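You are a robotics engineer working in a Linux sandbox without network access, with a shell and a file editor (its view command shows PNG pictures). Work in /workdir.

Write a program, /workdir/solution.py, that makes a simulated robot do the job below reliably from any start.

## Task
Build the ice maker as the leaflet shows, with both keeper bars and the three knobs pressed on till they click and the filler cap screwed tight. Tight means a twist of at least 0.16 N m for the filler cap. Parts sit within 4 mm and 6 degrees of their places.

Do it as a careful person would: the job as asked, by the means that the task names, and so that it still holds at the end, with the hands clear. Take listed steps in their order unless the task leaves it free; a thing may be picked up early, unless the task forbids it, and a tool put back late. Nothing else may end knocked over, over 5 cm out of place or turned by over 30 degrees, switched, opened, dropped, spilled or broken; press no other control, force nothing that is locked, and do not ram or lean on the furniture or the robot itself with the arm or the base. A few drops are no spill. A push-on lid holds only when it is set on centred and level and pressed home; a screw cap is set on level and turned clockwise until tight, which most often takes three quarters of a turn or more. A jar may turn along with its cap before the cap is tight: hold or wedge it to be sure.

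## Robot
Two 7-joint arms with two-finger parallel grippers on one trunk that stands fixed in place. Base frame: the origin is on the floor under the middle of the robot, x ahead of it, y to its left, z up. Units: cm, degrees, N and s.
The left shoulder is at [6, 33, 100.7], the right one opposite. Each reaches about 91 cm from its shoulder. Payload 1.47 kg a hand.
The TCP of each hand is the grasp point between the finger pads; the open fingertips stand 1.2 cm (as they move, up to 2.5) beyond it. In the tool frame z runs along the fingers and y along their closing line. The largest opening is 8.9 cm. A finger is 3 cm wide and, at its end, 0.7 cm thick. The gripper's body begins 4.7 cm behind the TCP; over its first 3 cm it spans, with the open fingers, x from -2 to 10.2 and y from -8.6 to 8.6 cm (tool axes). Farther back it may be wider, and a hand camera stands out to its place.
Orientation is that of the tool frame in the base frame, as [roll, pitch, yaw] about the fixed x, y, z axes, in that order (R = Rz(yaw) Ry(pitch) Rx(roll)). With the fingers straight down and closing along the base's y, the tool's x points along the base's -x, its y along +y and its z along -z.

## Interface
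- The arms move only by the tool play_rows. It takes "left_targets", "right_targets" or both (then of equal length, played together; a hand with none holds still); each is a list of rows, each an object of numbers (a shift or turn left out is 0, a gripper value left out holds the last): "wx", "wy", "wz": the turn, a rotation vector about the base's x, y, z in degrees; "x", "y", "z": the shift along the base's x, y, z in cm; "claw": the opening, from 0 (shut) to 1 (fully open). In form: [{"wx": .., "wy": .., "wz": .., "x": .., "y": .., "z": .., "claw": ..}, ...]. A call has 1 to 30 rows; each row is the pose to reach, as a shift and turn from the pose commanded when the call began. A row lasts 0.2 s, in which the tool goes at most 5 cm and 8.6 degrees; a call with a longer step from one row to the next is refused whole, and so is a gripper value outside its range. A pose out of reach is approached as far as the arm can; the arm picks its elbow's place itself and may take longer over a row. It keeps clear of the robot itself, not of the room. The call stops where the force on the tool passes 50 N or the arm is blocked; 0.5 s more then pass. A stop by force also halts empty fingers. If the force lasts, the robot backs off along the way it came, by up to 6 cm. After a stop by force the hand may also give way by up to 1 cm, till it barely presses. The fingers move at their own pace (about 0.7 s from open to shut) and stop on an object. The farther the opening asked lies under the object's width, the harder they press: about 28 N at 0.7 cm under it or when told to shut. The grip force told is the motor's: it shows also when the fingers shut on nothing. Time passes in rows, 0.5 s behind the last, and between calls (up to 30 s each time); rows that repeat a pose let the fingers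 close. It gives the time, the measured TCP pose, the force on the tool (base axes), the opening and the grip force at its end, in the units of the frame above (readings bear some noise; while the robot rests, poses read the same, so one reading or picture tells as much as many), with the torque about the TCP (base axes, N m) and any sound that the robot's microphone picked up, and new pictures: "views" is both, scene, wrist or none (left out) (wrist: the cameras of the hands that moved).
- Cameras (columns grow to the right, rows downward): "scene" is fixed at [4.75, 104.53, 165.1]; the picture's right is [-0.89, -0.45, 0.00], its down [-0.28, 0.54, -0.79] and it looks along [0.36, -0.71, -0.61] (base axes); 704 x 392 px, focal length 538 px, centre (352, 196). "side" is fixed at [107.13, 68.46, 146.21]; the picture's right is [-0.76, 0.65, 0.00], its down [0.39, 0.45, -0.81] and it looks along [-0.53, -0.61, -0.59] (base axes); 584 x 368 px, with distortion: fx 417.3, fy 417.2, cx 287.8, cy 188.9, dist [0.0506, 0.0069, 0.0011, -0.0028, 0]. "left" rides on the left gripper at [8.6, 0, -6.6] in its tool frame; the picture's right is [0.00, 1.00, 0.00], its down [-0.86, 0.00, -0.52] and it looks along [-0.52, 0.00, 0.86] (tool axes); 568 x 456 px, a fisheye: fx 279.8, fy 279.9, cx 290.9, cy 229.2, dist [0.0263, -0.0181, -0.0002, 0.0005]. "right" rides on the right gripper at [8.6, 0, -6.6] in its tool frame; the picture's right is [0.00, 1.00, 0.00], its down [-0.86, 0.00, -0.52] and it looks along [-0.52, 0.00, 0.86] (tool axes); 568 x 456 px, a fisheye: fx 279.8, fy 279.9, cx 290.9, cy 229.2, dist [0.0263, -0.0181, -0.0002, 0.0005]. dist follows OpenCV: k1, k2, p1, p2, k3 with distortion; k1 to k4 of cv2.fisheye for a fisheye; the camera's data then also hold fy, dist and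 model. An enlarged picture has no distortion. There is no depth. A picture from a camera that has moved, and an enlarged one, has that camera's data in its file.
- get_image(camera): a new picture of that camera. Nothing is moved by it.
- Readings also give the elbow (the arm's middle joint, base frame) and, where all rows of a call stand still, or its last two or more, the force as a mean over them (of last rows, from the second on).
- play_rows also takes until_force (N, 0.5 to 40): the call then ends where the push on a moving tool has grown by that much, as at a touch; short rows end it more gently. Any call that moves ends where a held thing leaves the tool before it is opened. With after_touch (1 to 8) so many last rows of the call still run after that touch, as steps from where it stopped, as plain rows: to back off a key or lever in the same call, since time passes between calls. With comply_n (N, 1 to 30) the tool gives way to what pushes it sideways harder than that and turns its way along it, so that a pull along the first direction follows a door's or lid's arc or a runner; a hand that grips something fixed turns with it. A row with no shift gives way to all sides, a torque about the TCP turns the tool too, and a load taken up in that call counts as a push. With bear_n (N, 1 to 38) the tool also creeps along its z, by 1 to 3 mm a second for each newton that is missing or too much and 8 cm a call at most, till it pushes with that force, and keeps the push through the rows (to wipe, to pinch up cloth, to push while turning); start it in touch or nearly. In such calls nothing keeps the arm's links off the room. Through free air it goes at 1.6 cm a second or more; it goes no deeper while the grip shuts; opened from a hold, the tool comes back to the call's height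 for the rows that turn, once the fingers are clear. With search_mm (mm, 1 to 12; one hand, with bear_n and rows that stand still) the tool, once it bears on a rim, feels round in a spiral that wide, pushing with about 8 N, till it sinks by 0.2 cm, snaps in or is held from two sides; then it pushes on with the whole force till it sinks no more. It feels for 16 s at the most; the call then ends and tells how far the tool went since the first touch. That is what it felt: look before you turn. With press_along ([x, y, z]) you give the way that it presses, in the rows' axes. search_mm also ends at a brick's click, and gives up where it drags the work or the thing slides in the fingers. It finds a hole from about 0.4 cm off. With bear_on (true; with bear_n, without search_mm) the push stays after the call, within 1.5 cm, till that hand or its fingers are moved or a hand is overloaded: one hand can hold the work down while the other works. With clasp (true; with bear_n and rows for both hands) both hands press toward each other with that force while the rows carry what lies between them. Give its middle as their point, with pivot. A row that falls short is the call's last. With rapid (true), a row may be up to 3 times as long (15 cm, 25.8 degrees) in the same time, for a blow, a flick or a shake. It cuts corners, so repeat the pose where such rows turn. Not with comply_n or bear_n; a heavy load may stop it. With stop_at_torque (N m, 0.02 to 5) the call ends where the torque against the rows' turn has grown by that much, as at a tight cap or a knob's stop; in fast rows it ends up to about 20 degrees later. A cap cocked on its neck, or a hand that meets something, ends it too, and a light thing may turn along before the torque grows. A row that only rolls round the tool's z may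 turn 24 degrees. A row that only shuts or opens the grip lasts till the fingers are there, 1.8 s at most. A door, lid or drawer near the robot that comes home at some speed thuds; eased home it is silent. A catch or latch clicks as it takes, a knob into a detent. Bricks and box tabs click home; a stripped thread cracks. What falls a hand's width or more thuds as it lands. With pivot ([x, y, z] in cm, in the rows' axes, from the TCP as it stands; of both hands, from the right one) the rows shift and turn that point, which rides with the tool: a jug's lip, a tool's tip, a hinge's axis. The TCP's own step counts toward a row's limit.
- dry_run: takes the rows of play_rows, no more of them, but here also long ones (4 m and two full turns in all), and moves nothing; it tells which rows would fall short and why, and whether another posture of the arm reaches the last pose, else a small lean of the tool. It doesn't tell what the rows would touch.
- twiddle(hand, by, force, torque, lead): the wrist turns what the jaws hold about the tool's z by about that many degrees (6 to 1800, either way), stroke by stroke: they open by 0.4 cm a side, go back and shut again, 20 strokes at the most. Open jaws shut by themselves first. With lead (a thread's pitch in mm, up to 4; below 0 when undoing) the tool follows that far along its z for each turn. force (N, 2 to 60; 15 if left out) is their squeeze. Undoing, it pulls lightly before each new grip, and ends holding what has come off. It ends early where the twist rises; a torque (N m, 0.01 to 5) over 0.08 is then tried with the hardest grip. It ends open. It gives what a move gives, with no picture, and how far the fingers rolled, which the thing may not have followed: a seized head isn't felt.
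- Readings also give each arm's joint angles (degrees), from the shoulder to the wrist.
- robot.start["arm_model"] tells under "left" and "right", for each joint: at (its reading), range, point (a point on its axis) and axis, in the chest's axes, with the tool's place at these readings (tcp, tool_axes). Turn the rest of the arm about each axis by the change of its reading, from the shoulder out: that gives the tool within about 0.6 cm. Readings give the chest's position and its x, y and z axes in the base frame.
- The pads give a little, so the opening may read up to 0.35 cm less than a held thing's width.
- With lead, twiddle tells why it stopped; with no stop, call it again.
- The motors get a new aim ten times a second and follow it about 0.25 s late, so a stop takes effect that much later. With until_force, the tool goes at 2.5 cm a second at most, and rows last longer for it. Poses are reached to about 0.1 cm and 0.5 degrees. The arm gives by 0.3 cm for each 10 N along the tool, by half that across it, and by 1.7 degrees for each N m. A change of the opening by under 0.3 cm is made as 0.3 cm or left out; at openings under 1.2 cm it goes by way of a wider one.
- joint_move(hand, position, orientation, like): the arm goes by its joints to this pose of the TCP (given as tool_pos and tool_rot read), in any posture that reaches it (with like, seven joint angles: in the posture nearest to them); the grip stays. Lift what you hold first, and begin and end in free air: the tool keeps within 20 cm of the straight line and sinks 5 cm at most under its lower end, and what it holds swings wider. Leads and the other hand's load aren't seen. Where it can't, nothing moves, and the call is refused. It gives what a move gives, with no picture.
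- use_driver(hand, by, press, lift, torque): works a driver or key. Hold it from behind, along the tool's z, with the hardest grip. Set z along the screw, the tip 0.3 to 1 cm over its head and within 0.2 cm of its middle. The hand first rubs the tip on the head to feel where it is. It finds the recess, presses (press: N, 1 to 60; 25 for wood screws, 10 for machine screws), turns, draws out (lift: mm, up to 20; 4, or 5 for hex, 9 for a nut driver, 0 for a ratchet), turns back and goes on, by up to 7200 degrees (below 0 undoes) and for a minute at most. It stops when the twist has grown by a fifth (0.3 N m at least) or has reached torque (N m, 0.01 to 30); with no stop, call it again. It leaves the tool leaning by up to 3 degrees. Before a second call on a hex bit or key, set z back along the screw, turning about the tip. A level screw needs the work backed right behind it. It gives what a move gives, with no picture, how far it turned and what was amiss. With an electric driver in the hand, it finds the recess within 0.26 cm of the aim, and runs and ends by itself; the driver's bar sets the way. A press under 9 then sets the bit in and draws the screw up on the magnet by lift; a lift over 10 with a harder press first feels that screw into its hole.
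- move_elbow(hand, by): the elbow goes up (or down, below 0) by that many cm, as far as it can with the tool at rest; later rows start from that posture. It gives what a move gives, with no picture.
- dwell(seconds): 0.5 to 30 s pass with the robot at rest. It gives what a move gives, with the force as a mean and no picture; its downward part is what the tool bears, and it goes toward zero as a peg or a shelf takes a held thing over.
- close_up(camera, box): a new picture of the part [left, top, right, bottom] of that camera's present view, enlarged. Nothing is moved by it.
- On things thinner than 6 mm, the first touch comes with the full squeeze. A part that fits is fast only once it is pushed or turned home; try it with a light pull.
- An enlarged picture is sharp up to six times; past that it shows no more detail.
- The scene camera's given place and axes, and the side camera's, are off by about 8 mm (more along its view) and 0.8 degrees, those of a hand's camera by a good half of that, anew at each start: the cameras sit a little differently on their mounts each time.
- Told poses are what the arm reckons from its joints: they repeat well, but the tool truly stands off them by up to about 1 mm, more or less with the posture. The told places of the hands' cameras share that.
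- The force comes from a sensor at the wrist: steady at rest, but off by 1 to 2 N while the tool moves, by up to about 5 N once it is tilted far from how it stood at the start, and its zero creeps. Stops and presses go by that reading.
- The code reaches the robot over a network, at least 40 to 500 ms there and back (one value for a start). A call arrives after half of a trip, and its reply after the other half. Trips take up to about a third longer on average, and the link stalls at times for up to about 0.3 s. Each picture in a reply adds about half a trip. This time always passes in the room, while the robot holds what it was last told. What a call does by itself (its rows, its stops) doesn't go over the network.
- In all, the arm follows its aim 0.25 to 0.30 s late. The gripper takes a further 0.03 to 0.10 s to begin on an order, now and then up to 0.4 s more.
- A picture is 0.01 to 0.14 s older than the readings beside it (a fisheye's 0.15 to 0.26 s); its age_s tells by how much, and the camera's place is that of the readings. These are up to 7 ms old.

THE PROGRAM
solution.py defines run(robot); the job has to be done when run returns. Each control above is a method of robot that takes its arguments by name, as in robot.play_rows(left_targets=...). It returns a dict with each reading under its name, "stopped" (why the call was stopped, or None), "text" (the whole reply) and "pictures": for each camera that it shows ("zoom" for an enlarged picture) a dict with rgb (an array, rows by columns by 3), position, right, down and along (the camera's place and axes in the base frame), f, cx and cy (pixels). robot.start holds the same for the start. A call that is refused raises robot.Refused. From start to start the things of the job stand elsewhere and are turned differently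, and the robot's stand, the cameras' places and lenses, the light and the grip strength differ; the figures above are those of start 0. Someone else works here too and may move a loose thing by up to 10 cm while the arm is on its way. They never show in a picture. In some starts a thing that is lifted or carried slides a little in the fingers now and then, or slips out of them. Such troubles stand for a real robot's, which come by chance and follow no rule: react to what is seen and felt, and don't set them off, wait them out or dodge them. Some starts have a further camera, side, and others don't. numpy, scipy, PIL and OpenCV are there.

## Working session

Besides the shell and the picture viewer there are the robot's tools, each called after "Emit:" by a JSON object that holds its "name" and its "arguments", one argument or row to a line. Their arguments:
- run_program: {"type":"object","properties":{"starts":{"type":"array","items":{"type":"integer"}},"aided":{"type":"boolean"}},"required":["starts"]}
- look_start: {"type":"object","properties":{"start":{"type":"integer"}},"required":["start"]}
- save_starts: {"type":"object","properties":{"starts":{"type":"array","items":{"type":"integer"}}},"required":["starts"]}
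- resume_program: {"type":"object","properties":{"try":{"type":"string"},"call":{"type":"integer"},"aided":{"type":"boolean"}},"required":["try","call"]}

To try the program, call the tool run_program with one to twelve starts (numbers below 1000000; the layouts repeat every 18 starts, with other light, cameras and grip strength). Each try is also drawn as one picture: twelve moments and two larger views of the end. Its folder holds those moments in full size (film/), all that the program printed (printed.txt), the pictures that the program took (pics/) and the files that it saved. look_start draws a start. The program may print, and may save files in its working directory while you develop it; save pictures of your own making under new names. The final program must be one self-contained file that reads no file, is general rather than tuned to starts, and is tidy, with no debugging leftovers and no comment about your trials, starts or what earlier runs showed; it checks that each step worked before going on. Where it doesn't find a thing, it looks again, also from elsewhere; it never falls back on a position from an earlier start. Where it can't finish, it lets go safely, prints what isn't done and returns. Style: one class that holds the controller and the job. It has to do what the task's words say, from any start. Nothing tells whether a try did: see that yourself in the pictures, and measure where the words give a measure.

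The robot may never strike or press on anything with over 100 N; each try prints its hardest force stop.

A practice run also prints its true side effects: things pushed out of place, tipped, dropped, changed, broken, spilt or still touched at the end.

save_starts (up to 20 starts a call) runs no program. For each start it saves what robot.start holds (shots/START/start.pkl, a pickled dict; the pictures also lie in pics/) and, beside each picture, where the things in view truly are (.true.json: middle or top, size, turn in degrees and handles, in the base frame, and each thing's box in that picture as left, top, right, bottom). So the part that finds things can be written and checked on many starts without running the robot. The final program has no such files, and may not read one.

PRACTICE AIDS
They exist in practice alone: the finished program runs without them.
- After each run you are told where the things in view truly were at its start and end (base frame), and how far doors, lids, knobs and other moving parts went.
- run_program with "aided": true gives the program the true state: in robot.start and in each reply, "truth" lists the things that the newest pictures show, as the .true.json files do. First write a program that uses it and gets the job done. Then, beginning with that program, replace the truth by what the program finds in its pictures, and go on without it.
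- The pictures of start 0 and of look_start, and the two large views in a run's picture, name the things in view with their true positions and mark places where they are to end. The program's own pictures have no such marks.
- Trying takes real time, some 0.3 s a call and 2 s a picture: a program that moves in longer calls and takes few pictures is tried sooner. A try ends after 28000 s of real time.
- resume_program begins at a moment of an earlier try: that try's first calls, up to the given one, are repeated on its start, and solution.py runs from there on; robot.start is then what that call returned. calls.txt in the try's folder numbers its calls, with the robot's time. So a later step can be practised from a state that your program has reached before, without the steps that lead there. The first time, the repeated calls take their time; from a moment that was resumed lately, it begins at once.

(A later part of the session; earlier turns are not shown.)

```bash
cd /workdir; ls; cat runs/025_start105/log.txt | head -300
```

```text
ag.py
clean.py
ctx.sh
dbg.py
dev.py
ed.py
elb.py
ev.sh
fit1.pkl
fr.py
geo.py
gh.py
gs.py
held.pkl
kc.py
ke.py
kin.py
kn.py
ks.py
land.py
lc.sh
lg.sh
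mk.sh
mkk.py
mock.py
old
p1_geometry.py
p2_vision.py
p3_job.py
pics
raw.py
ref.py
runs
sc.py
sheet.py
shots
show_truth.py
sim2.py
sim_elb.py
sl.py
solution.py
start0
t1.py
t10.py
t11.py
t2.py
t3.py
t4.py
t5.py
t6.py
t7.py
t8.py
t9.py
tf.py
tf2.py
th.py
tl.py
v
> survey
   c1 joint r [41.99, -30.0, 104.03] [-179.9, 0.1, -0.1] F[-0.3, 0.4, 0.2] T[-0.06, -0.03, 0.0] w8.88 q[-73, -50, 53, 124, 37, 91, -31] e[-12, 121] t5  
   c2 play_ r [41.97, -29.98, 103.92] [-179.9, 0.1, -0.2] F[-0.3, 0.3, 0.0] T[-0.04, -0.05, 0.0] w8.88 q[-73, -50, 53, 124, 37, 91, -31] e[-12, 121] t6  
   c3 joint l [46.18, 7.94, 108.83] [-180.0, -19.8, -0.1] F[0.4, -0.1, -0.3] T[0.01, 0.03, 0.0] w8.88 q[76, -17, -33, 116, -25, 64, 50] e[38, 130] t10  
   c4 play_ l [46.16, 8.04, 108.84] [-179.9, -20.3, -0.1] F[0.4, -0.1, -0.5] T[0.01, 0.02, -0.01] w8.88 q[75, -17, -33, 116, -25, 64, 50] e[38, 130] t12  
    truth#1 []
  spot#1 [('frame', [56.1, 13.2, 73.4], -90, 1.14)]
   c6 joint l [39.69, -0.82, 108.88] [180.0, -19.9, 0.0] F[0.3, -0.1, -0.6] T[0.0, 0.03, -0.02] w8.88 q[108, -17, -48, 112, -31, 71, 68] e[36, 129] t15  
   c7 play_ l [39.67, -0.67, 108.85] [180.0, -19.8, -0.1] F[0.4, -0.1, -0.5] T[0.0, 0.03, -0.02] w8.88 q[108, -17, -48, 112, -31, 71, 68] e[36, 129] t17  
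    truth#2 []
   c9 joint l [45.61, 33.99, 108.84] [179.9, -19.8, 0.0] F[0.5, -0.1, -0.4] T[0.01, 0.05, 0.0] w8.88 q[20, -33, -17, 132, -12, 60, 8] e[38, 127] t20  
   c10 play_ l [45.74, 33.99, 108.83] [-179.9, -20.3, 0.0] F[0.4, -0.3, -0.2] T[0.06, 0.05, 0.02] w8.88 q[20, -33, -17, 132, -12, 59, 9] e[38, 127] t21  
    truth#3 []
  faces_right True
  spot#1 [('drawer', [48.2, -8.4, 74.8], 91, 0.87)]
  spot#2 [('drawer', [55.3, -10.0, 74.0], 3, 0.99)]
  spot#3 [('drawer', [36.7, 45.8, 74.8], 82, 1.08)]
  spot#3 [('cover', [61.6, 39.3, 74.0], 83, 1.13)]
  edge 29.5 wood -0.15478598 frame [56.09, 13.25, 74.0] -90.08673947092217
> lift_frame_to [55.0, 11.0, 74.0, -90]
> examine frame [56.1, 13.2, 74.0, -90] [55.0, 11.0, 74.0, -90]
   c12 joint l [49.83, 16.26, 98.03] [-179.9, -0.1, -90.0] F[0.5, -0.2, -0.5] T[0.0, 0.09, 0.0] w8.88 q[-68, 14, 95, 115, -15, 66, -57] e[37, 129] t35  
   c13 play_ l [49.72, 16.27, 89.68] [179.9, 0.1, -90.0] F[0.3, 0.0, -0.4] T[0.0, 0.04, -0.01] w4.51 q[-52, 18, 76, 122, -21, 55, -53] e[37, 128] t37  
    truth#4 [('frame', [56.2, 13.3, 80.0], 90.0, 0)]
    fit#4 frame at [56.24, 13.78, 73.47] [0.0, -0.0, -90.2] moved [0.16, 0.53, -0.53] [-0.0, -0.0, -0.1] a0.97 n562 t1.00 kNone s1.24
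   c15 play_ l [49.95, 13.78, 87.16] [179.9, 0.0, -90.5] F[0.4, 0.0, -0.2] T[-0.01, 0.07, 0.0] w4.51 q[-41, 22, 69, 121, -26, 53, -47] e[38, 127] t39  
   c16 play_ l [49.94, 13.85, 82.12] [179.9, 0.0, -89.9] F[0.5, 0.1, -0.5] T[-0.02, 0.08, 0.0] w4.51 q[-34, 28, 60, 123, -33, 47, -42] e[38, 125] t42 {'until_force': 5} 
   c17 play_ l [49.96, 13.84, 82.15] [179.9, 0.0, -90.0] F[0.5, 0.1, -0.4] T[-0.05, -0.02, -0.06] w1.40 q[-34, 28, 60, 123, -33, 47, -42] e[38, 125] t43  
   c18 play_ l [48.68, 11.07, 84.17] [-179.9, -0.1, -90.0] F[0.2, 0.1, -3.2] T[0.01, 0.23, -0.02] w1.40 q[-33, 25, 63, 123, -30, 49, -40] e[37, 126] t45  
   c19 play_ l [48.71, 11.0, 84.95] [179.7, -0.1, -89.5] F[0.4, 0.0, -3.7] T[0.0, 0.25, -0.01] w1.40 q[-33, 24, 64, 122, -29, 50, -41] e[37, 126] t46  
   c20 play_ l [48.79, 11.02, 84.84] [-180.0, 0.2, -90.0] F[0.3, -0.1, -3.7] T[0.03, 0.25, 0.0] w1.40 q[-33, 24, 64, 122, -29, 50, -41] e[37, 126] t47  
   c21 play_ l [48.66, 11.03, 84.84] [-180.0, 0.2, -90.0] F[0.6, -0.1, -3.9] T[0.03, 0.28, 0.0] w1.40 q[-33, 24, 64, 122, -29, 50, -41] e[37, 126] t49  
   c22 play_ l [48.72, 11.05, 82.37] [179.8, -0.2, -89.6] F[0.4, -0.1, -3.6] T[0.02, 0.25, 0.0] w1.40 q[-32, 28, 62, 123, -34, 47, -38] e[37, 125] t52 {'until_force': 5} 
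  LOWER rest -0.32 rel [-0.01, -0.0, -0.32]
   c23 play_ l [48.79, 11.0, 82.34] [179.8, -0.2, -89.6] F[0.4, -0.1, -0.4] T[0.01, 0.06, 0.0] w4.45 q[-31, 28, 61, 123, -34, 47, -38] e[37, 125] t53  
   c24 play_ l [48.75, 11.0, 87.28] [179.9, -0.2, -89.6] F[0.5, -0.2, -0.3] T[0.03, 0.09, -0.01] w4.45 q[-37, 23, 69, 121, -27, 53, -42] e[37, 126] t54  
> calibrate  
   c25 play_ l [48.77, 11.0, 98.05] [179.9, -0.3, -89.6] F[0.4, 0.2, -0.4] T[-0.02, 0.06, -0.01] w4.45 q[-52, 12, 84, 112, -13, 66, -52] e[35, 129] t56  
   c26 joint l [51.03, 11.02, 98.0] [-179.7, -30.9, -0.4] F[0.1, -0.2, -0.2] T[0.02, 0.01, -0.01] w4.45 q[90, -18, -57, 132, -51, 40, 66] e[39, 129] t60  
   c27 play_ l [51.1, 10.98, 95.93] [179.6, -31.1, 0.5] F[0.4, 0.0, -0.2] T[-0.01, 0.05, -0.02] w8.88 q[90, -14, -59, 134, -52, 35, 68] e[37, 129] t61  
    truth#5 [('frame', [55.0, 10.6, 80.0], 90.0, 0)]
   c29 play_ l [51.09, 11.02, 97.95] [179.5, -31.1, 0.5] F[0.4, 0.0, -0.5] T[-0.01, 0.03, -0.03] w8.88 q[89, -17, -56, 133, -51, 39, 67] e[39, 129] t62  
   c30 joint l [55.02, 14.46, 98.0] [-180.0, -5.1, 90.2] F[0.3, 0.1, -0.4] T[-0.02, 0.07, 0.0] w8.88 q[-24, 18, 53, 99, -19, 73, 125] e[34, 127] t66  
   c31 play_ l [54.94, 14.39, 95.98] [-179.9, -4.9, 89.7] F[0.2, -0.3, -0.2] T[0.02, 0.05, -0.02] w8.88 q[-23, 18, 53, 102, -20, 70, 125] e[34, 127] t67  
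    truth#6 [('frame', [55.0, 10.6, 80.0], 90.0, 0)]
   c33 play_ l [54.95, 14.44, 98.02] [-179.9, -4.9, 89.7] F[0.5, 0.1, -0.2] T[-0.03, 0.09, 0.01] w8.88 q[-23, 17, 53, 99, -19, 72, 124] e[33, 127] t68  
   c34 joint l [54.98, 18.6, 97.96] [179.8, -45.0, -89.8] F[0.2, 0.1, -0.5] T[-0.06, 0.01, -0.03] w8.88 q[-62, 15, 66, 116, 36, 60, -105] e[39, 128] t74  
   c35 play_ l [55.02, 18.69, 94.52] [-180.0, -45.0, -90.1] F[0.4, 0.3, -0.3] T[-0.06, 0.03, -0.04] w8.88 q[-59, 19, 64, 118, 34, 55, -107] e[40, 127] t75  
    truth#7 [('frame', [55.0, 10.6, 80.0], 90.0, 0)]
   c37 play_ l [55.06, 18.67, 98.03] [-179.9, -45.0, -90.2] F[0.2, -0.2, -0.3] T[-0.01, 0.01, -0.02] w8.88 q[-61, 15, 65, 115, 36, 60, -106] e[39, 128] t76  
   c38 joint l [50.48, 9.35, 98.07] [179.9, -0.1, -160.2] F[0.5, 0.0, -0.4] T[-0.01, 0.09, -0.01] w8.88 q[-33, 13, 66, 107, -13, 68, -122] e[33, 128] t78  
   c39 play_ l [50.4, 9.32, 95.61] [179.9, -0.2, -160.0] F[0.3, -0.2, -0.3] T[0.03, 0.06, -0.01] w8.88 q[-32, 15, 65, 109, -15, 64, -120] e[34, 128] t80  
    truth#8 [('frame', [55.0, 10.6, 80.0], 90.0, 0)]
    fit#5 frame at [55.01, 10.52, 73.31] [0.1, -0.4, -89.4] moved [0.01, -0.48, -0.69] [-0.2, -0.3, 0.6] a0.97 n658 t1.00 kNone s1.24
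    fit#6 frame at [55.14, 10.25, 73.44] [0.2, -0.0, -89.5] moved [0.14, -0.75, -0.56] [0.1, -0.2, 0.5] a0.84 n833 t1.00 kNone s1.11
    fit#7 frame at [55.03, 10.54, 73.31] [0.1, -0.2, -89.5] moved [0.03, -0.46, -0.69] [-0.1, -0.2, 0.5] a0.93 n752 t1.00 kNone s1.21
    fit#8 frame at [55.41, 10.84, 73.45] [-0.1, 0.1, -89.4] moved [0.41, -0.16, -0.55] [0.0, 0.1, 0.6] a0.86 n897 t1.00 kNone s1.14
  cal cost 2.9
    fit#5 frame at [55.09, 10.6, 73.96] [-0.0, -0.2, -89.2] moved [0.02, -0.02, -0.01] [-0.2, -0.1, 0.0] a0.97 n658 t1.00 kNone s1.25
    fit#6 frame at [55.06, 10.61, 73.98] [0.1, -0.0, -89.3] moved [-0.01, -0.01, 0.02] [0.0, -0.1, -0.0] a0.84 n833 t1.00 kNone s1.13
    fit#7 frame at [55.09, 10.62, 73.96] [0.1, -0.1, -89.3] moved [0.02, 0.0, -0.0] [-0.0, -0.1, -0.0] a0.93 n751 t1.00 kNone s1.22
    fit#8 frame at [55.07, 10.63, 73.96] [0.0, -0.1, -89.2] moved [-0.01, 0.01, -0.01] [-0.0, -0.1, 0.0] a0.86 n902 t1.00 kNone s1.15
  cal cost 1.4
  CAL left [-0.076, -0.151, -0.665] [-0.128, 0.014, -0.268] frame [55.069, 10.622, 73.98] -89.19
  faces_right False
> lift_frame_to [55.0, 11.0, 74.0, -90]
> examine frame [55.1, 10.6, 74.0, 91] [55.0, 11.0, 74.0, -90]
   c41 play_ l [50.4, 9.34, 97.95] [-179.9, 0.1, -160.0] F[0.4, -0.1, -0.5] T[0.02, 0.08, -0.01] w8.88 q[-33, 13, 66, 107, -13, 67, -122] e[33, 128] t83  
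   c42 joint l [48.73, 13.53, 97.96] [-179.9, -0.2, -89.1] F[0.5, 0.1, -0.1] T[0.0, 0.09, -0.02] w8.88 q[-64, 14, 94, 115, -15, 66, -52] e[36, 129] t85  
   c43 play_ l [48.71, 13.53, 89.64] [179.9, 0.3, -89.1] F[0.6, -0.3, -0.3] T[0.05, 0.1, -0.01] w4.51 q[-47, 18, 76, 122, -21, 55, -48] e[37, 128] t87  
    truth#9 [('frame', [55.0, 10.6, 80.0], 90.0, 0)]
    fit#9 frame at [55.11, 10.67, 73.96] [-0.1, -0.2, 90.7] moved [0.04, 0.05, -0.02] [0.1, -0.2, -0.1] a0.85 n620 t1.00 kNone s1.13
   c45 play_ l [48.81, 10.53, 87.7] [-179.9, -0.2, -89.6] F[0.2, -0.1, -0.2] T[-0.01, 0.05, -0.02] w4.51 q[-37, 22, 69, 120, -26, 53, -42] e[36, 126] t88  
   c46 play_ l [48.75, 10.6, 82.63] [-179.5, 0.4, -89.1] F[0.3, 0.1, 0.0] T[-0.02, 0.06, -0.02] w4.51 q[-30, 27, 60, 123, -33, 47, -37] e[36, 125] t92 {'until_force': 5} 
   c47 play_ l [48.74, 10.6, 82.62] [-179.6, 0.4, -89.2] F[0.4, -0.1, -0.2] T[0.03, 0.12, -0.08] w1.40 q[-30, 27, 60, 123, -33, 47, -37] e[36, 125] t93  
   c48 play_ l [61.19, 9.64, 84.15] [-179.8, 0.1, 77.6] F[0.4, 0.1, -3.8] T[-0.08, -0.11, -0.01] w1.40 q[5, 34, 21, 93, -14, 55, 109] e[29, 122] t99  
   c49 play_ l [61.39, 10.95, 84.22] [-179.8, 0.2, 90.2] F[0.4, -0.3, -3.5] T[0.04, -0.11, -0.01] w1.40 q[6, 33, 18, 94, -12, 54, 119] e[29, 122] t101  
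   c50 play_ l [61.31, 10.92, 84.8] [-179.8, 0.2, 90.2] F[0.4, -0.1, -3.6] T[0.01, -0.11, -0.01] w1.40 q[6, 32, 19, 94, -12, 55, 119] e[29, 122] t102  
   c51 play_ l [61.39, 11.07, 84.9] [-179.8, 0.8, 90.2] F[0.1, 0.1, -3.6] T[-0.03, -0.15, 0.0] w1.40 q[5, 32, 19, 94, -11, 55, 118] e[29, 122] t104  
   c52 play_ l [61.3, 11.0, 84.77] [-179.9, 0.3, 89.7] F[0.3, 0.0, -3.8] T[0.0, -0.12, -0.01] w1.40 q[4, 32, 20, 94, -13, 55, 119] e[29, 122] t105  
   c53 play_ l [61.39, 10.93, 82.65] [-179.7, 0.4, 90.2] F[0.0, 0.2, -3.4] T[-0.03, -0.15, 0.01] w1.40 q[5, 34, 19, 94, -13, 53, 120] e[29, 121] t108 {'until_force': 5} ["stopped in row 12 (left hand): the force on the tool changed by as much as was asked; the commanded pose now lies on the row's line, as far along as t"]
  LOWER rest 0.00 rel [0.05, -0.02, 0.0]
   c54 play_ l [61.4, 10.95, 82.65] [-179.7, 0.4, 90.2] F[0.6, 0.3, -0.2] T[-0.05, 0.1, -0.01] w4.48 q[5, 34, 19, 94, -13, 53, 120] e[29, 121] t109  
   c55 play_ l [61.4, 10.92, 87.62] [-179.7, 0.4, 90.2] F[0.2, 0.0, -0.4] T[-0.01, 0.05, -0.01] w4.48 q[5, 30, 20, 92, -11, 59, 118] e[29, 123] t111  
> calibrate  
   c56 play_ l [61.35, 10.91, 98.02] [-179.7, 0.4, 90.2] F[0.5, 0.2, -0.5] T[-0.04, 0.11, 0.0] w4.45 q[5, 26, 20, 81, -8, 73, 117] e[29, 124] t112  
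   c57 joint l [51.07, 11.04, 97.89] [-180.0, -31.1, 0.1] F[0.4, 0.0, -0.1] T[0.0, 0.06, -0.03] w4.48 q[91, -17, -57, 133, -52, 40, 67] e[39, 129] t115  
   c58 play_ l [51.09, 10.97, 95.96] [-180.0, -31.0, -0.2] F[0.5, -0.2, -0.2] T[0.02, 0.06, 0.0] w8.88 q[91, -15, -59, 134, -52, 35, 68] e[37, 129] t116  
    truth#10 [('frame', [55.1, 10.9, 80.0], -90.0, 0)]
   c60 play_ l [51.04, 11.0, 98.03] [179.9, -31.0, -0.1] F[0.2, -0.1, -0.5] T[0.01, 0.0, -0.01] w8.88 q[90, -17, -57, 133, -51, 39, 66] e[39, 129] t118  
   c61 joint l [54.99, 14.42, 98.01] [179.8, -4.9, 89.9] F[0.3, -0.2, -0.3] T[0.02, 0.06, -0.01] w8.88 q[-24, 17, 54, 100, -19, 72, 124] e[34, 127] t121  
   c62 play_ l [54.99, 14.5, 96.0] [-179.8, -5.3, 89.9] F[0.3, -0.1, -0.3] T[0.01, 0.07, 0.0] w8.88 q[-23, 19, 52, 101, -20, 70, 125] e[34, 127] t122  
    truth#11 [('frame', [55.1, 10.9, 80.0], -90.0, 0)]
   c64 play_ l [55.02, 14.44, 97.93] [-179.8, -5.3, 89.9] F[0.4, 0.0, -0.3] T[-0.01, 0.08, 0.0] w8.88 q[-23, 18, 53, 99, -19, 73, 124] e[34, 127] t124  
   c65 joint l [55.02, 18.67, 97.94] [179.7, -44.8, -89.9] F[0.7, -0.1, -0.5] T[-0.04, 0.07, -0.07] w8.88 q[-60, 15, 64, 115, 36, 60, -106] e[39, 128] t129  
   c66 play_ l [54.95, 18.62, 94.53] [-179.5, -45.2, -90.5] F[0.5, 0.0, -0.4] T[-0.03, 0.06, -0.06] w8.88 q[-58, 18, 63, 118, 35, 55, -108] e[40, 127] t130  
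    truth#12 [('frame', [55.1, 10.9, 80.0], -90.0, 0)]
   c68 play_ l [54.99, 18.64, 98.03] [-179.6, -45.1, -90.3] F[0.3, 0.0, -0.5] T[-0.05, 0.03, -0.04] w8.88 q[-61, 14, 64, 116, 37, 60, -107] e[38, 128] t132  
   c69 joint l [50.51, 9.39, 97.94] [-179.8, 0.1, -159.9] F[0.7, -0.3, -0.6] T[0.03, 0.11, -0.02] w8.88 q[-32, 13, 66, 107, -13, 67, -122] e[33, 128] t134  
   c70 play_ l [50.42, 9.38, 95.65] [179.6, -0.3, -160.0] F[0.6, 0.0, -0.4] T[0.0, 0.11, -0.01] w8.88 q[-32, 16, 66, 109, -16, 65, -120] e[34, 128] t135  
    truth#13 [('frame', [55.1, 10.9, 80.0], -90.0, 0)]
    fit#10 frame at [55.11, 10.91, 73.98] [-0.3, -0.0, -89.5] moved [0.11, -0.09, 0.0] [-0.2, 0.1, 0.5] a0.96 n658 t1.00 kNone s1.25
    fit#11 frame at [55.11, 10.94, 74.01] [-0.0, 0.1, -89.5] moved [0.11, -0.06, 0.03] [0.0, 0.0, 0.5] a0.92 n834 t1.00 kNone s1.21
    fit#12 frame at [55.07, 10.93, 73.97] [-0.2, 0.2, -89.5] moved [0.07, -0.07, -0.01] [0.0, 0.3, 0.5] a0.95 n750 t1.00 kNone s1.24
    fit#13 frame at [55.14, 10.95, 73.99] [0.0, -0.1, -89.5] moved [0.14, -0.05, 0.01] [-0.0, -0.1, 0.5] a0.94 n886 t1.00 kNone s1.23
  cal cost 1.2
    fit#10 frame at [55.12, 10.93, 73.98] [-0.1, 0.0, -89.8] moved [0.01, -0.01, -0.0] [-0.0, 0.1, 0.0] a0.96 n659 t1.00 kNone s1.25
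    fit#11 frame at [55.1, 10.95, 74.01] [0.0, 0.1, -89.9] moved [-0.02, 0.01, 0.02] [0.1, 0.0, -0.0] a0.92 n834 t1.00 kNone s1.21
    fit#12 frame at [55.11, 10.93, 73.97] [-0.0, 0.0, -89.8] moved [-0.01, -0.01, -0.01] [-0.0, 0.0, 0.0] a0.95 n750 t1.00 kNone s1.24
    fit#13 frame at [55.13, 10.94, 73.98] [0.0, -0.0, -89.9] moved [0.02, 0.01, -0.0] [-0.0, -0.0, -0.0] a0.94 n886 t1.00 kNone s1.23
  cal cost 0.7
  CAL left [-0.013, -0.139, -0.664] [-0.091, -0.133, 0.158] frame [55.118, 10.936, 73.985] -89.92
  faces_right True
> bring drawer [0.0, 0.0, 0.5, 0]
> examine drawer [36.7, 45.8, 74.8, 82] [39.7, 10.9, 75.4, -90]
   c72 play_ l [50.38, 9.28, 98.0] [179.8, -0.1, -160.1] F[0.5, 0.0, -0.4] T[-0.01, 0.11, -0.01] w8.88 q[-33, 14, 67, 107, -14, 68, -121] e[33, 128] t138  
   c73 joint l [43.37, 41.85, 97.95] [180.0, -0.2, 81.9] F[0.6, -0.1, -0.1] T[0.01, 0.11, -0.01] w8.88 q[27, -21, -36, 131, -13, 66, 80] e[38, 129] t142  
   c74 play_ l [43.23, 41.81, 85.47] [-179.9, 0.3, 82.2] F[0.5, -0.2, -0.1] T[0.03, 0.11, 0.0] w4.00 q[27, -8, -41, 144, -7, 42, 74] e[36, 130] t144  
    truth#14 [('drawer', [37.2, 46.1, 77.0], 82.0, 0)]
    fit#14 drawer at [36.69, 46.05, 74.95] [-0.2, 0.5, 82.0] moved [0.03, 0.27, 0.15] [-0.5, 0.1, -0.1] a0.81 n690 t1.00 k0.26 s1.12
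   c76 play_ l [43.3, 41.83, 97.94] [179.9, 0.2, 82.2] F[0.5, 0.0, 0.0] T[-0.01, 0.1, -0.01] w4.00 q[27, -21, -36, 132, -13, 66, 80] e[38, 129] t147  
   c77 joint l [30.83, 45.73, 97.91] [-179.8, -19.9, -0.3] F[0.6, -0.1, -0.1] T[0.0, 0.09, 0.0] w4.00 q[-22, -57, -10, 163, 0, 56, -30] e[25, 120] t150  
   c78 play_ l [30.84, 45.79, 96.89] [179.9, -20.0, 0.0] F[0.3, -0.2, -0.2] T[0.02, 0.05, 0.0] w8.85 q[-22, -57, -11, 164, 0, 55, -30] e[25, 120] t151  
    truth#15 [('drawer', [37.2, 46.1, 77.0], 82.0, 0)]
  spot#15 [('drawer', [36.5, 46.2, 74.8], 82, 1.28)]
> examine drawer [36.5, 46.2, 74.8, 82] [39.7, 10.9, 75.4, -90]
   c80 play_ l [30.82, 45.75, 97.96] [179.9, -20.0, 0.0] F[0.6, -0.3, -0.6] T[0.04, 0.07, -0.01] w8.85 q[-22, -57, -10, 162, 0, 56, -30] e[25, 120] t154  
< truncated lines 188-242 >
...d [0.11, 0.02, -0.01] [0.0, -0.5, -0.4] a0.31 n446 t1.00 kNone s0.60
> lift_frame_to [42.5, 12.0, 74.0, 0]
> examine frame [55.6, 10.9, 74.0, -91] [42.5, 12.0, 74.0, 0]
   c111 play_ l [37.6, 11.07, 98.07] [-179.8, -34.9, -0.7] F[0.6, -0.2, -0.1] T[0.01, 0.08, 0.0] w8.88 q[62, -35, -16, 153, -50, 45, 78] e[45, 127] t223  
   c112 joint l [62.01, 13.84, 97.94] [179.9, 0.2, -90.5] F[0.6, -0.2, -0.1] T[-0.01, 0.11, -0.01] w8.88 q[-4, 26, 30, 83, -13, 74, -63] e[31, 124] t227  
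   c113 play_ l [61.89, 13.84, 89.72] [179.9, -0.2, -90.3] F[1.0, 0.0, -0.1] T[-0.01, 0.18, -0.01] w4.51 q[-4, 29, 29, 92, -15, 62, -61] e[31, 123] t228  
    truth#20 [('frame', [55.6, 10.9, 80.0], -90.0, 0), ('drawer', [54.9, 10.8, 76.7], -90.0, 0)]
    fit#20 frame at [55.62, 10.95, 73.94] [-0.0, 0.0, -90.5] moved [-0.0, 0.05, -0.04] [0.0, 0.0, 0.0] a0.88 n659 t1.00 kNone s1.17
   c115 play_ l [61.89, 10.83, 87.67] [-179.7, -0.1, -90.9] F[0.7, 0.2, -0.3] T[-0.05, 0.15, -0.01] w4.51 q[-1, 32, 28, 91, -17, 60, -58] e[30, 122] t230  
   c116 play_ l [62.0, 10.94, 82.6] [179.6, 0.3, -90.4] F[0.5, -0.1, -0.3] T[-0.01, 0.1, 0.0] w4.51 q[0, 37, 26, 92, -19, 55, -56] e[30, 121] t234 {'until_force': 5} 
   c117 play_ l [61.97, 10.94, 82.6] [179.6, 0.3, -90.4] F[-0.5, 0.1, -0.3] T[-0.05, 0.12, -0.04] w1.40 q[0, 37, 26, 92, -19, 55, -56] e[30, 121] t235  
   c118 play_ l [42.46, 18.44, 84.18] [179.8, 0.4, -0.1] F[0.5, 0.3, -4.9] T[0.22, 0.11, -0.01] w1.40 q[0, -2, 21, 142, 2, 40, 20] e[31, 130] t239  
   c119 play_ l [42.46, 18.27, 84.77] [179.7, 0.2, 0.4] F[0.9, -0.1, -4.8] T[0.28, 0.17, -0.01] w1.40 q[0, -3, 21, 142, 2, 41, 20] e[31, 130] t241  
   c120 play_ l [42.39, 18.38, 84.87] [179.7, 0.1, -0.1] F[0.5, -0.2, -4.8] T[0.28, 0.11, -0.01] w1.40 q[0, -4, 21, 142, 2, 41, 19] e[31, 130] t242  
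   c121 play_ l [42.52, 18.37, 84.84] [179.5, 0.5, 0.4] F[0.7, -0.2, -5.0] T[0.29, 0.13, -0.01] w1.40 q[0, -3, 21, 142, 3, 41, 19] e[31, 130] t243  
   c122 play_ l [42.43, 18.33, 82.6] [179.5, 0.1, 0.1] F[0.6, -0.2, -4.4] T[0.29, 0.12, -0.02] w1.40 q[0, 0, 21, 143, 1, 36, 20] e[31, 130] t246 {'until_force': 5} ["stopped in row 12 (left hand): the force on the tool changed by as much as was asked; the commanded pose now lies on the row's line, as far along as t"]
  LOWER rest -0.03 rel [0.04, -0.16, -0.03]
   c123 play_ l [42.44, 18.32, 82.6] [179.5, 0.1, 0.1] F[0.5, -0.1, -0.3] T[0.0, 0.1, -0.01] w4.48 q[0, 0, 21, 143, 1, 36, 20] e[31, 130] t247  
   c124 play_ l [42.45, 18.32, 87.56] [179.5, 0.1, 0.1] F[0.8, -0.2, -0.7] T[0.01, 0.13, -0.01] w4.48 q[1, -7, 20, 141, 4, 46, 18] e[31, 130] t249  
   c125 play_ l [42.43, 18.33, 98.02] [179.5, 0.0, 0.1] F[0.7, -0.4, -0.5] T[0.05, 0.14, -0.01] w4.48 q[1, -16, 18, 130, 6, 64, 16] e[31, 130] t250  
   c126 joint l [41.97, 42.02, 104.03] [180.0, 0.0, -0.2] F[0.6, 0.0, -0.5] T[-0.02, 0.12, -0.01] w4.48 q[19, -24, -28, 125, -11, 76, -3] e[38, 129] t252  
   c127 play_ l [41.98, 42.02, 104.03] [-179.9, 0.0, 0.3] F[0.6, -0.1, -0.4] T[0.0, 0.11, -0.01] w4.48 q[19, -24, -27, 125, -11, 76, -3] e[37, 129] t253  
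> calibrate  
   c128 joint r [38.53, 11.96, 98.02] [179.7, -31.1, 0.2] F[-0.1, -0.6, -0.2] T[0.08, -0.03, 0.04] w8.88 q[-42, -35, 94, 115, 13, 44, 50] e[-17, 124] t256  
   c129 play_ r [38.58, 12.03, 95.84] [-179.7, -31.0, -0.1] F[-0.3, -0.3, -0.6] T[0.05, -0.09, 0.02] w8.88 q[-44, -36, 96, 117, 14, 40, 50] e[-16, 123] t257  
    truth#21 [('frame', [42.5, 12.0, 80.0], 0.0, 0), ('drawer', [42.6, 11.3, 76.7], 0.0, 0)]
   c131 play_ r [38.61, 12.01, 98.04] [-179.7, -30.9, -0.1] F[0.2, -0.4, -0.3] T[0.05, 0.01, 0.02] w8.88 q[-42, -35, 94, 115, 13, 43, 49] e[-17, 124] t259  
   c132 joint r [42.54, 8.57, 97.96] [179.9, -5.0, -90.1] F[-0.7, 0.2, 0.6] T[-0.03, -0.1, 0.01] w8.88 q[-78, -38, 108, 88, 32, 82, 117] e[-12, 122] t261  
   c133 play_ r [42.42, 8.54, 96.07] [179.9, -5.0, -89.9] F[-0.3, -0.2, 0.8] T[0.04, -0.04, 0.0] w8.88 q[-77, -39, 108, 90, 33, 80, 117] e[-12, 122] t262  
    truth#22 [('frame', [42.5, 12.0, 80.0], 0.0, 0), ('drawer', [42.6, 11.3, 76.7], 0.0, 0)]
   c135 play_ r [42.45, 8.52, 97.99] [179.9, -5.0, -90.0] F[-0.5, 0.4, 0.1] T[-0.05, -0.06, 0.0] w8.88 q[-78, -38, 107, 88, 32, 82, 117] e[-12, 122] t264  
   c136 joint r [42.47, 4.31, 97.97] [-179.8, -45.0, 89.9] F[0.5, 0.5, -0.1] T[-0.04, 0.06, 0.05] w8.88 q[-55, -32, 77, 127, 83, 69, -106] e[-18, 126] t269  
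   c137 play_ r [42.52, 4.35, 94.49] [179.9, -45.0, 90.2] F[0.4, 0.2, -0.3] T[0.03, 0.05, 0.04] w8.88 q[-60, -31, 84, 129, 87, 67, -111] e[-17, 125] t270  
    truth#23 [('frame', [42.5, 12.0, 80.0], 0.0, 0), ('drawer', [42.6, 11.3, 76.7], 0.0, 0)]
   c139 play_ r [42.54, 4.34, 98.02] [179.8, -45.0, 90.2] F[0.1, 0.4, -0.4] T[0.01, 0.03, 0.01] w8.88 q[-55, -31, 78, 127, 83, 69, -106] e[-18, 126] t272  
   c140 joint r [42.51, 16.83, 97.91] [-179.9, 0.1, 90.0] F[-0.5, -0.2, 0.0] T[0.02, -0.08, 0.0] w8.88 q[-90, -42, 122, 72, 35, 83, -54] e[-11, 120] t274  
   c141 play_ r [42.48, 16.8, 95.75] [179.8, 0.0, 90.0] F[-0.5, 0.1, 0.6] T[-0.02, -0.06, 0.0] w8.88 q[-88, -43, 121, 76, 35, 79, -55] e[-10, 120] t275  
    truth#24 [('frame', [42.5, 12.0, 80.0], 0.0, 0), ('drawer', [42.6, 11.3, 76.7], 0.0, 0)]
    fit#21 frame at [42.11, 11.79, 73.33] [0.2, -0.3, -0.1] moved [-0.39, -0.21, -0.65] [0.2, -0.3, -0.1] a0.93 n741 t1.00 kNone s1.21
    fit#22 frame at [42.29, 12.67, 73.61] [-0.2, -0.3, -0.1] moved [-0.21, 0.67, -0.38] [-0.2, -0.3, -0.1] a0.89 n861 t1.00 kNone s1.17
    fit#23 frame at [42.75, 11.75, 73.22] [0.4, 0.1, -0.0] moved [0.25, -0.25, -0.76] [0.4, 0.1, -0.0] a0.90 n710 t1.00 kNone s1.17
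    fit#24 frame at [42.75, 11.3, 73.71] [0.2, 0.0, -0.1] moved [0.25, -0.7, -0.27] [0.2, 0.0, -0.1] a0.84 n883 t1.00 kNone s1.13
  cal cost 3.8
    fit#21 frame at [42.54, 12.01, 73.98] [0.1, -0.1, -0.1] moved [0.03, 0.01, -0.01] [0.1, -0.1, -0.0] a0.93 n741 t1.00 kNone s1.21
    fit#22 frame at [42.51, 12.0, 73.98] [0.0, -0.1, -0.0] moved [-0.0, 0.0, -0.01] [0.0, -0.1, 0.0] a0.89 n874 t1.00 kNone s1.18
    fit#23 frame at [42.52, 12.02, 73.95] [0.1, -0.0, -0.0] moved [0.0, 0.01, -0.03] [0.1, -0.0, 0.0] a0.88 n729 t1.00 kNone s1.17
    fit#24 frame at [42.52, 12.0, 74.02] [-0.0, -0.1, -0.0] moved [-0.0, -0.0, 0.04] [-0.0, -0.1, 0.0] a0.85 n897 t1.00 kNone s1.14
  cal cost 1.8
  CAL right [-0.313, -0.588, -0.642] [-0.272, 0.158, -0.036] frame [42.517, 12.004, 73.986] -0.01
> push_drawer_home 
   c143 play_ r [42.52, 16.82, 98.03] [179.8, 0.0, 90.0] F[-0.4, 0.3, 0.0] T[-0.04, -0.06, 0.0] w8.88 q[-89, -42, 121, 73, 35, 82, -54] e[-11, 120] t279  
   c144 joint r [42.5, -5.72, 97.98] [179.9, -35.3, 90.1] F[-0.2, 0.3, -0.5] T[0.0, 0.0, -0.02] w8.88 q[-58, -42, 66, 131, 74, 83, -110] e[-14, 123] t281  
   c145 play_ r [42.48, -5.69, 90.33] [-179.8, -34.7, 90.1] F[0.0, -0.1, -0.4] T[0.05, 0.01, 0.0] w8.88 q[-64, -41, 78, 136, 81, 76, -117] e[-13, 123] t282  
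    truth#25 [('frame', [42.5, 12.0, 80.0], 0.0, 0), ('drawer', [42.6, 11.3, 76.7], 0.0, 0)]
    fit#25 asm at [42.54, 12.03, 73.97] [0.0, -0.0, -0.0] moved [0.02, 0.03, -0.02] [0.0, -0.0, -0.0] a0.94 n972 t1.00 kNone s1.22
    fit#25 drawer at [42.6, 11.98, 74.5] [-0.2, 0.2, -0.1] moved [0.06, -0.05, 0.01] [-0.2, 0.2, -0.0] a0.84 n371 t1.00 k0.88 s1.20
    fit#25 drawer at [42.6, 11.7, 74.52] [0.2, 0.1, -0.1] moved [0.06, 1.67, 0.1] [-0.2, 0.1, -0.1] a0.71 n412 t1.00 k0.5 s1.01
    fit#25 drawer at [42.57, 8.69, 74.5] [0.1, 0.2, -0.6] moved [0.03, 0.66, 0.15] [-0.7, 0.2, -0.6] a0.50 n645 t0.00 k0.45 s0.52
    fit#25 drawer at [42.58, 8.95, 74.46] [1.5, -0.2, -0.5] moved [0.05, 2.92, 0.18] [0.3, -0.2, -0.5] a0.50 n649 t0.00 k0.32 s0.43
    fit#25 drawer at [42.54, 2.15, 73.84] [-1.6, 0.4, 1.1] moved [0.01, -1.88, -0.38] [-3.2, 0.4, 1.1] a0.37 n513 t0.31 k0.0 s0.31
    fit#25 drawer at [42.42, 2.35, 73.89] [-0.4, 0.2, 2.7] moved [-0.12, 0.32, -0.27] [-2.4, 0.1, 2.7] a0.33 n540 t0.29 k0.13 s0.33
    fit#25 drawer at [42.46, 1.94, 74.11] [2.7, 0.1, 2.2] moved [-0.07, 1.91, 0.03] [0.3, 0.0, 2.2] a0.37 n489 t0.34 k0.15 s0.43
    fit#25 drawer at [42.63, -2.04, 73.97] [5.3, -0.1, 0.0] moved [0.1, -0.07, -0.05] [2.5, -0.1, 0.1] a0.54 n441 t1.00 kNone s0.79
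   c147 play_ r [42.54, -5.67, 98.0] [-179.9, -34.6, 90.1] F[0.0, 0.2, -0.4] T[0.01, 0.01, -0.01] w8.88 q[-58, -42, 66, 131, 73, 83, -109] e[-15, 123] t286  
   c148 joint r [45.75, -22.03, 108.86] [-179.9, -20.2, 0.1] F[-0.3, -0.2, -0.6] T[0.02, -0.07, 0.01] w8.88 q[-54, -52, 47, 127, 42, 74, -18] e[-13, 121] t288  
   c149 play_ r [45.58, -22.0, 108.82] [179.9, -19.9, -0.2] F[-0.5, -0.1, 0.1] T[0.02, -0.06, 0.01] w8.88 q[-54, -52, 47, 127, 42, 74, -18] e[-13, 121] t290  
    truth#26 [('bar', [47.0, -18.1, 75.4], -87.0, 0)]
  spot#26 [('tray', [59.7, -17.5, 74.8], -87, 1.27), ('tray', [60.1, -26.3, 74.8], -87, 1.25), ('tray', [59.2, -8.7, 74.8], -87, 1.21)]
  spot#26 [('keeper bar', [47.0, -18.2, 74.8], 93, 1.21), ('keeper bar', [47.3, -24.7, 74.8], 93, 1.02)]
  spot#26 [('knob', [36.6, -18.1, 76.2], -88, 1.03), ('knob', [35.7, -6.6, 75.4], -86, 1.01), ('knob', [36.3, -12.5, 76.2], -88, 0.98)]
  spot#26 [('strainer', [37.2, -23.7, 74.8], 0, 1.26)]
  spot#26 [('filler cap', [37.5, -30.1, 74.8], 0, 1.07)]
> bring tray [6.6, 0.0, 6.6, 0]
> examine tray [59.2, -8.7, 74.8, -87] [49.1, 12.0, 86.5, 0]
   c151 joint r [56.22, -8.91, 97.96] [179.9, -0.1, 2.9] F[-0.6, 0.1, 0.4] T[-0.03, -0.09, 0.0] w8.88 q[-96, -47, 95, 90, 47, 85, -6] e[-11, 120] t314  
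   c152 play_ r [56.2, -8.87, 86.59] [179.9, 0.3, 3.0] F[-0.4, 0.2, 0.3] T[-0.04, -0.06, 0.01] w2.49 q[-97, -53, 103, 100, 55, 73, -10] e[-9, 117] t315  
    truth#27 [('tray', [58.0, -8.7, 76.5], -87.0, 90)]
    fit#27 tray at [59.17, -8.66, 74.79] [0.0, 0.0, -87.0] moved [-0.04, 0.07, 0.01] [0.0, -0.0, 0.1] a0.96 n404 t1.00 k1.0 s1.33
   c154 play_ r [59.18, -8.63, 84.57] [180.0, -0.2, 3.0] F[-0.4, 0.0, 0.5] T[-0.01, -0.05, 0.0] w2.49 q[-103, -57, 107, 94, 57, 72, -10] e[-9, 115] t317  
   c155 play_ r [59.16, -8.67, 79.61] [180.0, -0.3, 3.0] F[-0.5, -0.2, 0.3] T[0.03, -0.08, 0.01] w2.49 q[-105, -60, 111, 95, 61, 68, -12] e[-8, 113] t320 {'until_force': 5} 
   c156 play_ r [59.15, -8.66, 79.62] [-180.0, 0.2, 3.0] F[-0.5, 0.0, 0.8] T[-0.02, 0.0, 0.02] w0.39 q[-105, -61, 111, 95, 60, 68, -12] e[-8, 113] t322  
   c157 play_ r [49.1, 12.0, 92.27] [-179.8, 0.0, 89.7] F[-0.6, 0.0, 0.1] T[-0.01, -0.09, 0.0] w0.39 q[-94, -49, 116, 77, 43, 79, -66] e[-9, 118] t328  
> aim [6.6, 0.0, 6.6, 0]
   c158 play_ r [49.17, 11.99, 91.47] [-179.8, 0.0, 90.2] F[-0.4, 0.2, -0.2] T[-0.02, -0.06, 0.01] w0.39 q[-94, -49, 117, 77, 44, 78, -67] e[-9, 117] t330 {'until_force': 6} 
    truth#28 [('tray', [49.2, 10.9, 88.1], 0.0, 90)]
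    fit#28 tray at [49.1, 12.08, 86.32] [1.0, 0.6, -0.0] moved [-0.05, 0.06, -0.32] [0.8, 0.4, -0.2] a0.82 n255 t1.00 kNone s0.87
    fit#28 tray at [49.11, 12.03, 86.27] [0.7, 0.5, -0.1] moved [-0.04, 0.0, -0.37] [0.5, 0.3, -0.3] a0.84 n256 t1.00 kNone s1.09
    fit#28 tray at [49.11, 12.01, 86.26] [0.5, 0.5, -0.1] moved [-0.04, -0.02, -0.38] [0.3, 0.3, -0.3] a0.84 n257 t1.00 kNone s1.10
  HELD [0.04, -0.04, 5.2] [-126.4, -127.1, 0.4]
    fit#28 asm at [42.51, 12.01, 73.97] [0.0, -0.0, 0.0] moved [-0.03, -0.02, -0.02] [0.0, -0.0, 0.1] a0.85 n448 t0.91 kNone s1.10
   c160 play_ r [49.17, 12.0, 87.88] [179.5, 0.8, 90.2] F[-0.4, 0.1, 0.0] T[-0.02, -0.05, 0.0] w0.39 q[-93, -52, 118, 80, 45, 74, -67] e[-8, 116] t332  
   c161 play_ r [49.15, 12.1, 87.97] [179.5, 0.8, 90.2] F[-0.4, 0.3, -0.3] T[-0.04, -0.05, 0.01] w0.39 q[-93, -52, 118, 80, 45, 74, -67] e[-8, 116] t333  
   c162 play_ r [49.06, 12.08, 87.97] [179.5, 0.8, 90.2] F[-0.4, -0.1, -0.1] T[0.01, -0.06, 0.0] w0.39 q[-93, -52, 118, 80, 45, 74, -67] e[-8, 116] t334  
   c163 play_ r [49.15, 12.02, 85.75] [-180.0, 0.5, 90.6] F[-0.3, -0.2, 0.7] T[0.05, -0.07, -0.01] w0.39 q[-93, -53, 119, 81, 46, 72, -69] e[-8, 115] t338 {'until_force': 4} ["stopped in row 12 (right hand): the force on the tool changed by as much as was asked; the commanded pose now lies on the row's line, as far along as "]
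  LOWER rest 0.01 rel [6.59, 0.0, 6.56]
   c164 play_ r [49.15, 12.02, 85.75] [-180.0, 0.5, 90.6] F[-0.4, 0.0, 0.2] T[-0.01, -0.05, 0.0] w2.49 q[-93, -53, 119, 81, 46, 72, -69] e[-8, 115] t339  
   c165 play_ r [49.16, 12.05, 90.76] [-180.0, 0.5, 90.6] F[-0.4, 0.1, 0.4] T[-0.01, -0.06, 0.0] w2.49 q[-94, -50, 117, 78, 44, 77, -67] e[-9, 117] t340  
   c166 play_ r [49.12, 8.97, 92.71] [179.6, 0.5, 90.2] F[-0.4, 0.0, 0.3] T[-0.01, -0.06, 0.0] w2.49 q[-90, -46, 113, 84, 42, 77, -69] e[-10, 119] t341  
    truth#29 [('frame', [42.6, 12.0, 80.0], 0.0, 0), ('tray', [49.2, 10.9, 82.3], 1.0, 90)]
> check_seat  tray [6.6, 0.0, 6.6, 0]
    fit#29 asm at [42.56, 12.03, 73.98] [0.1, -0.1, 0.1] moved [0.05, 0.03, -0.0] [0.1, -0.1, 0.1] a0.82 n419 t0.75 kNone s1.02
    fit#29 tray at [49.12, 11.97, 80.5] [-0.2, 0.4, 0.5] moved [-0.04, -0.07, -0.04] [-0.2, 0.4, 0.4] a0.95 n402 t1.00 k1.0 s1.32
    fit#29 tray at [49.12, 11.97, 80.49] [-0.3, 0.5, 0.5] moved [-0.05, -0.07, -0.04] [-0.3, 0.5, 0.4] a0.96 n402 t1.00 k1.0 s1.34
> bring tray [0.0, 0.0, 6.6, 0]
> examine tray [59.7, -17.5, 74.8, -87] [42.6, 12.0, 86.5, 0]
   c168 play_ r [49.15, 9.04, 98.05] [179.5, 0.5, 90.2] F[-0.3, 0.4, 0.2] T[-0.06, -0.04, 0.0] w2.49 q[-92, -44, 111, 77, 39, 83, -68] e[-11, 120] t344  
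   c169 joint r [56.6, -17.72, 97.98] [-180.0, -0.1, 2.7] F[-0.1, 0.0, 0.3] T[0.0, -0.01, 0.0] w2.49 q[-98, -51, 87, 97, 51, 87, -19] e[-11, 119] t346  
   c170 play_ r [56.72, -17.67, 86.57] [-180.0, 0.0, 2.9] F[-0.3, 0.5, 0.0] T[-0.08, -0.05, 0.0] w2.49 q[-99, -57, 96, 106, 60, 75, -23] e[-9, 115] t347  
    truth#30 [('tray', [58.5, -17.5, 76.5], -87.0, 90)]
    fit#30 tray at [59.6, -17.47, 74.78] [0.0, -0.0, -87.0] moved [-0.05, 0.05, -0.0] [0.0, -0.0, 0.2] a0.94 n404 t1.00 k1.0 s1.31
   c172 play_ r [59.59, -17.4, 84.53] [-180.0, 0.0, 2.9] F[-0.4, 0.5, 0.5] T[-0.08, -0.06, 0.0] w2.49 q[-106, -60, 101, 100, 61, 75, -22] e[-9, 114] t349  
   c173 play_ r [59.59, -17.51, 79.65] [-180.0, -0.1, 2.9] F[-0.4, 0.0, 0.5] T[0.0, -0.06, 0.0] w2.49 q[-107, -63, 105, 102, 65, 70, -24] e[-9, 112] t352 {'until_force': 5} 
   c174 play_ r [59.59, -17.5, 79.66] [-180.0, -0.1, 2.9] F[-0.4, 0.0, 0.4] T[0.04, -0.04, 0.02] w0.39 q[-107, -63, 105, 102, 65, 70, -24] e[-9, 112] t354  
   c175 play_ r [42.56, 12.0, 92.4] [-179.9, -0.1, 90.0] F[-0.6, 0.3, -0.3] T[-0.04, -0.09, 0.0] w0.39 q[-76, -49, 104, 90, 49, 79, -68] e[-9, 118] t360  
> aim [0.0, 0.0, 6.6, 0]
   c176 play_ r [42.66, 12.01, 91.44] [-179.9, 0.0, 90.0] F[-0.2, 0.3, 0.1] T[-0.06, -0.03, 0.0] w0.39 q[-77, -50, 104, 91, 49, 78, -68] e[-9, 118] t362 {'until_force': 6} 
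    truth#31 [('frame', [42.6, 12.0, 80.0], 0.0, 0), ('tray', [42.6, 10.9, 88.3], 0.0, 90)]
    fit#31 tray at [42.62, 12.08, 86.54] [0.5, 0.3, -0.2] moved [-0.01, 0.07, -0.02] [0.6, 0.2, -0.3] a0.84 n254 t1.00 kNone s1.10
    fit#31 tray at [42.63, 12.05, 86.53] [0.1, 0.2, -0.2] moved [0.0, 0.03, -0.04] [0.2, 0.1, -0.3] a0.85 n252 t1.00 kNone s1.12
```

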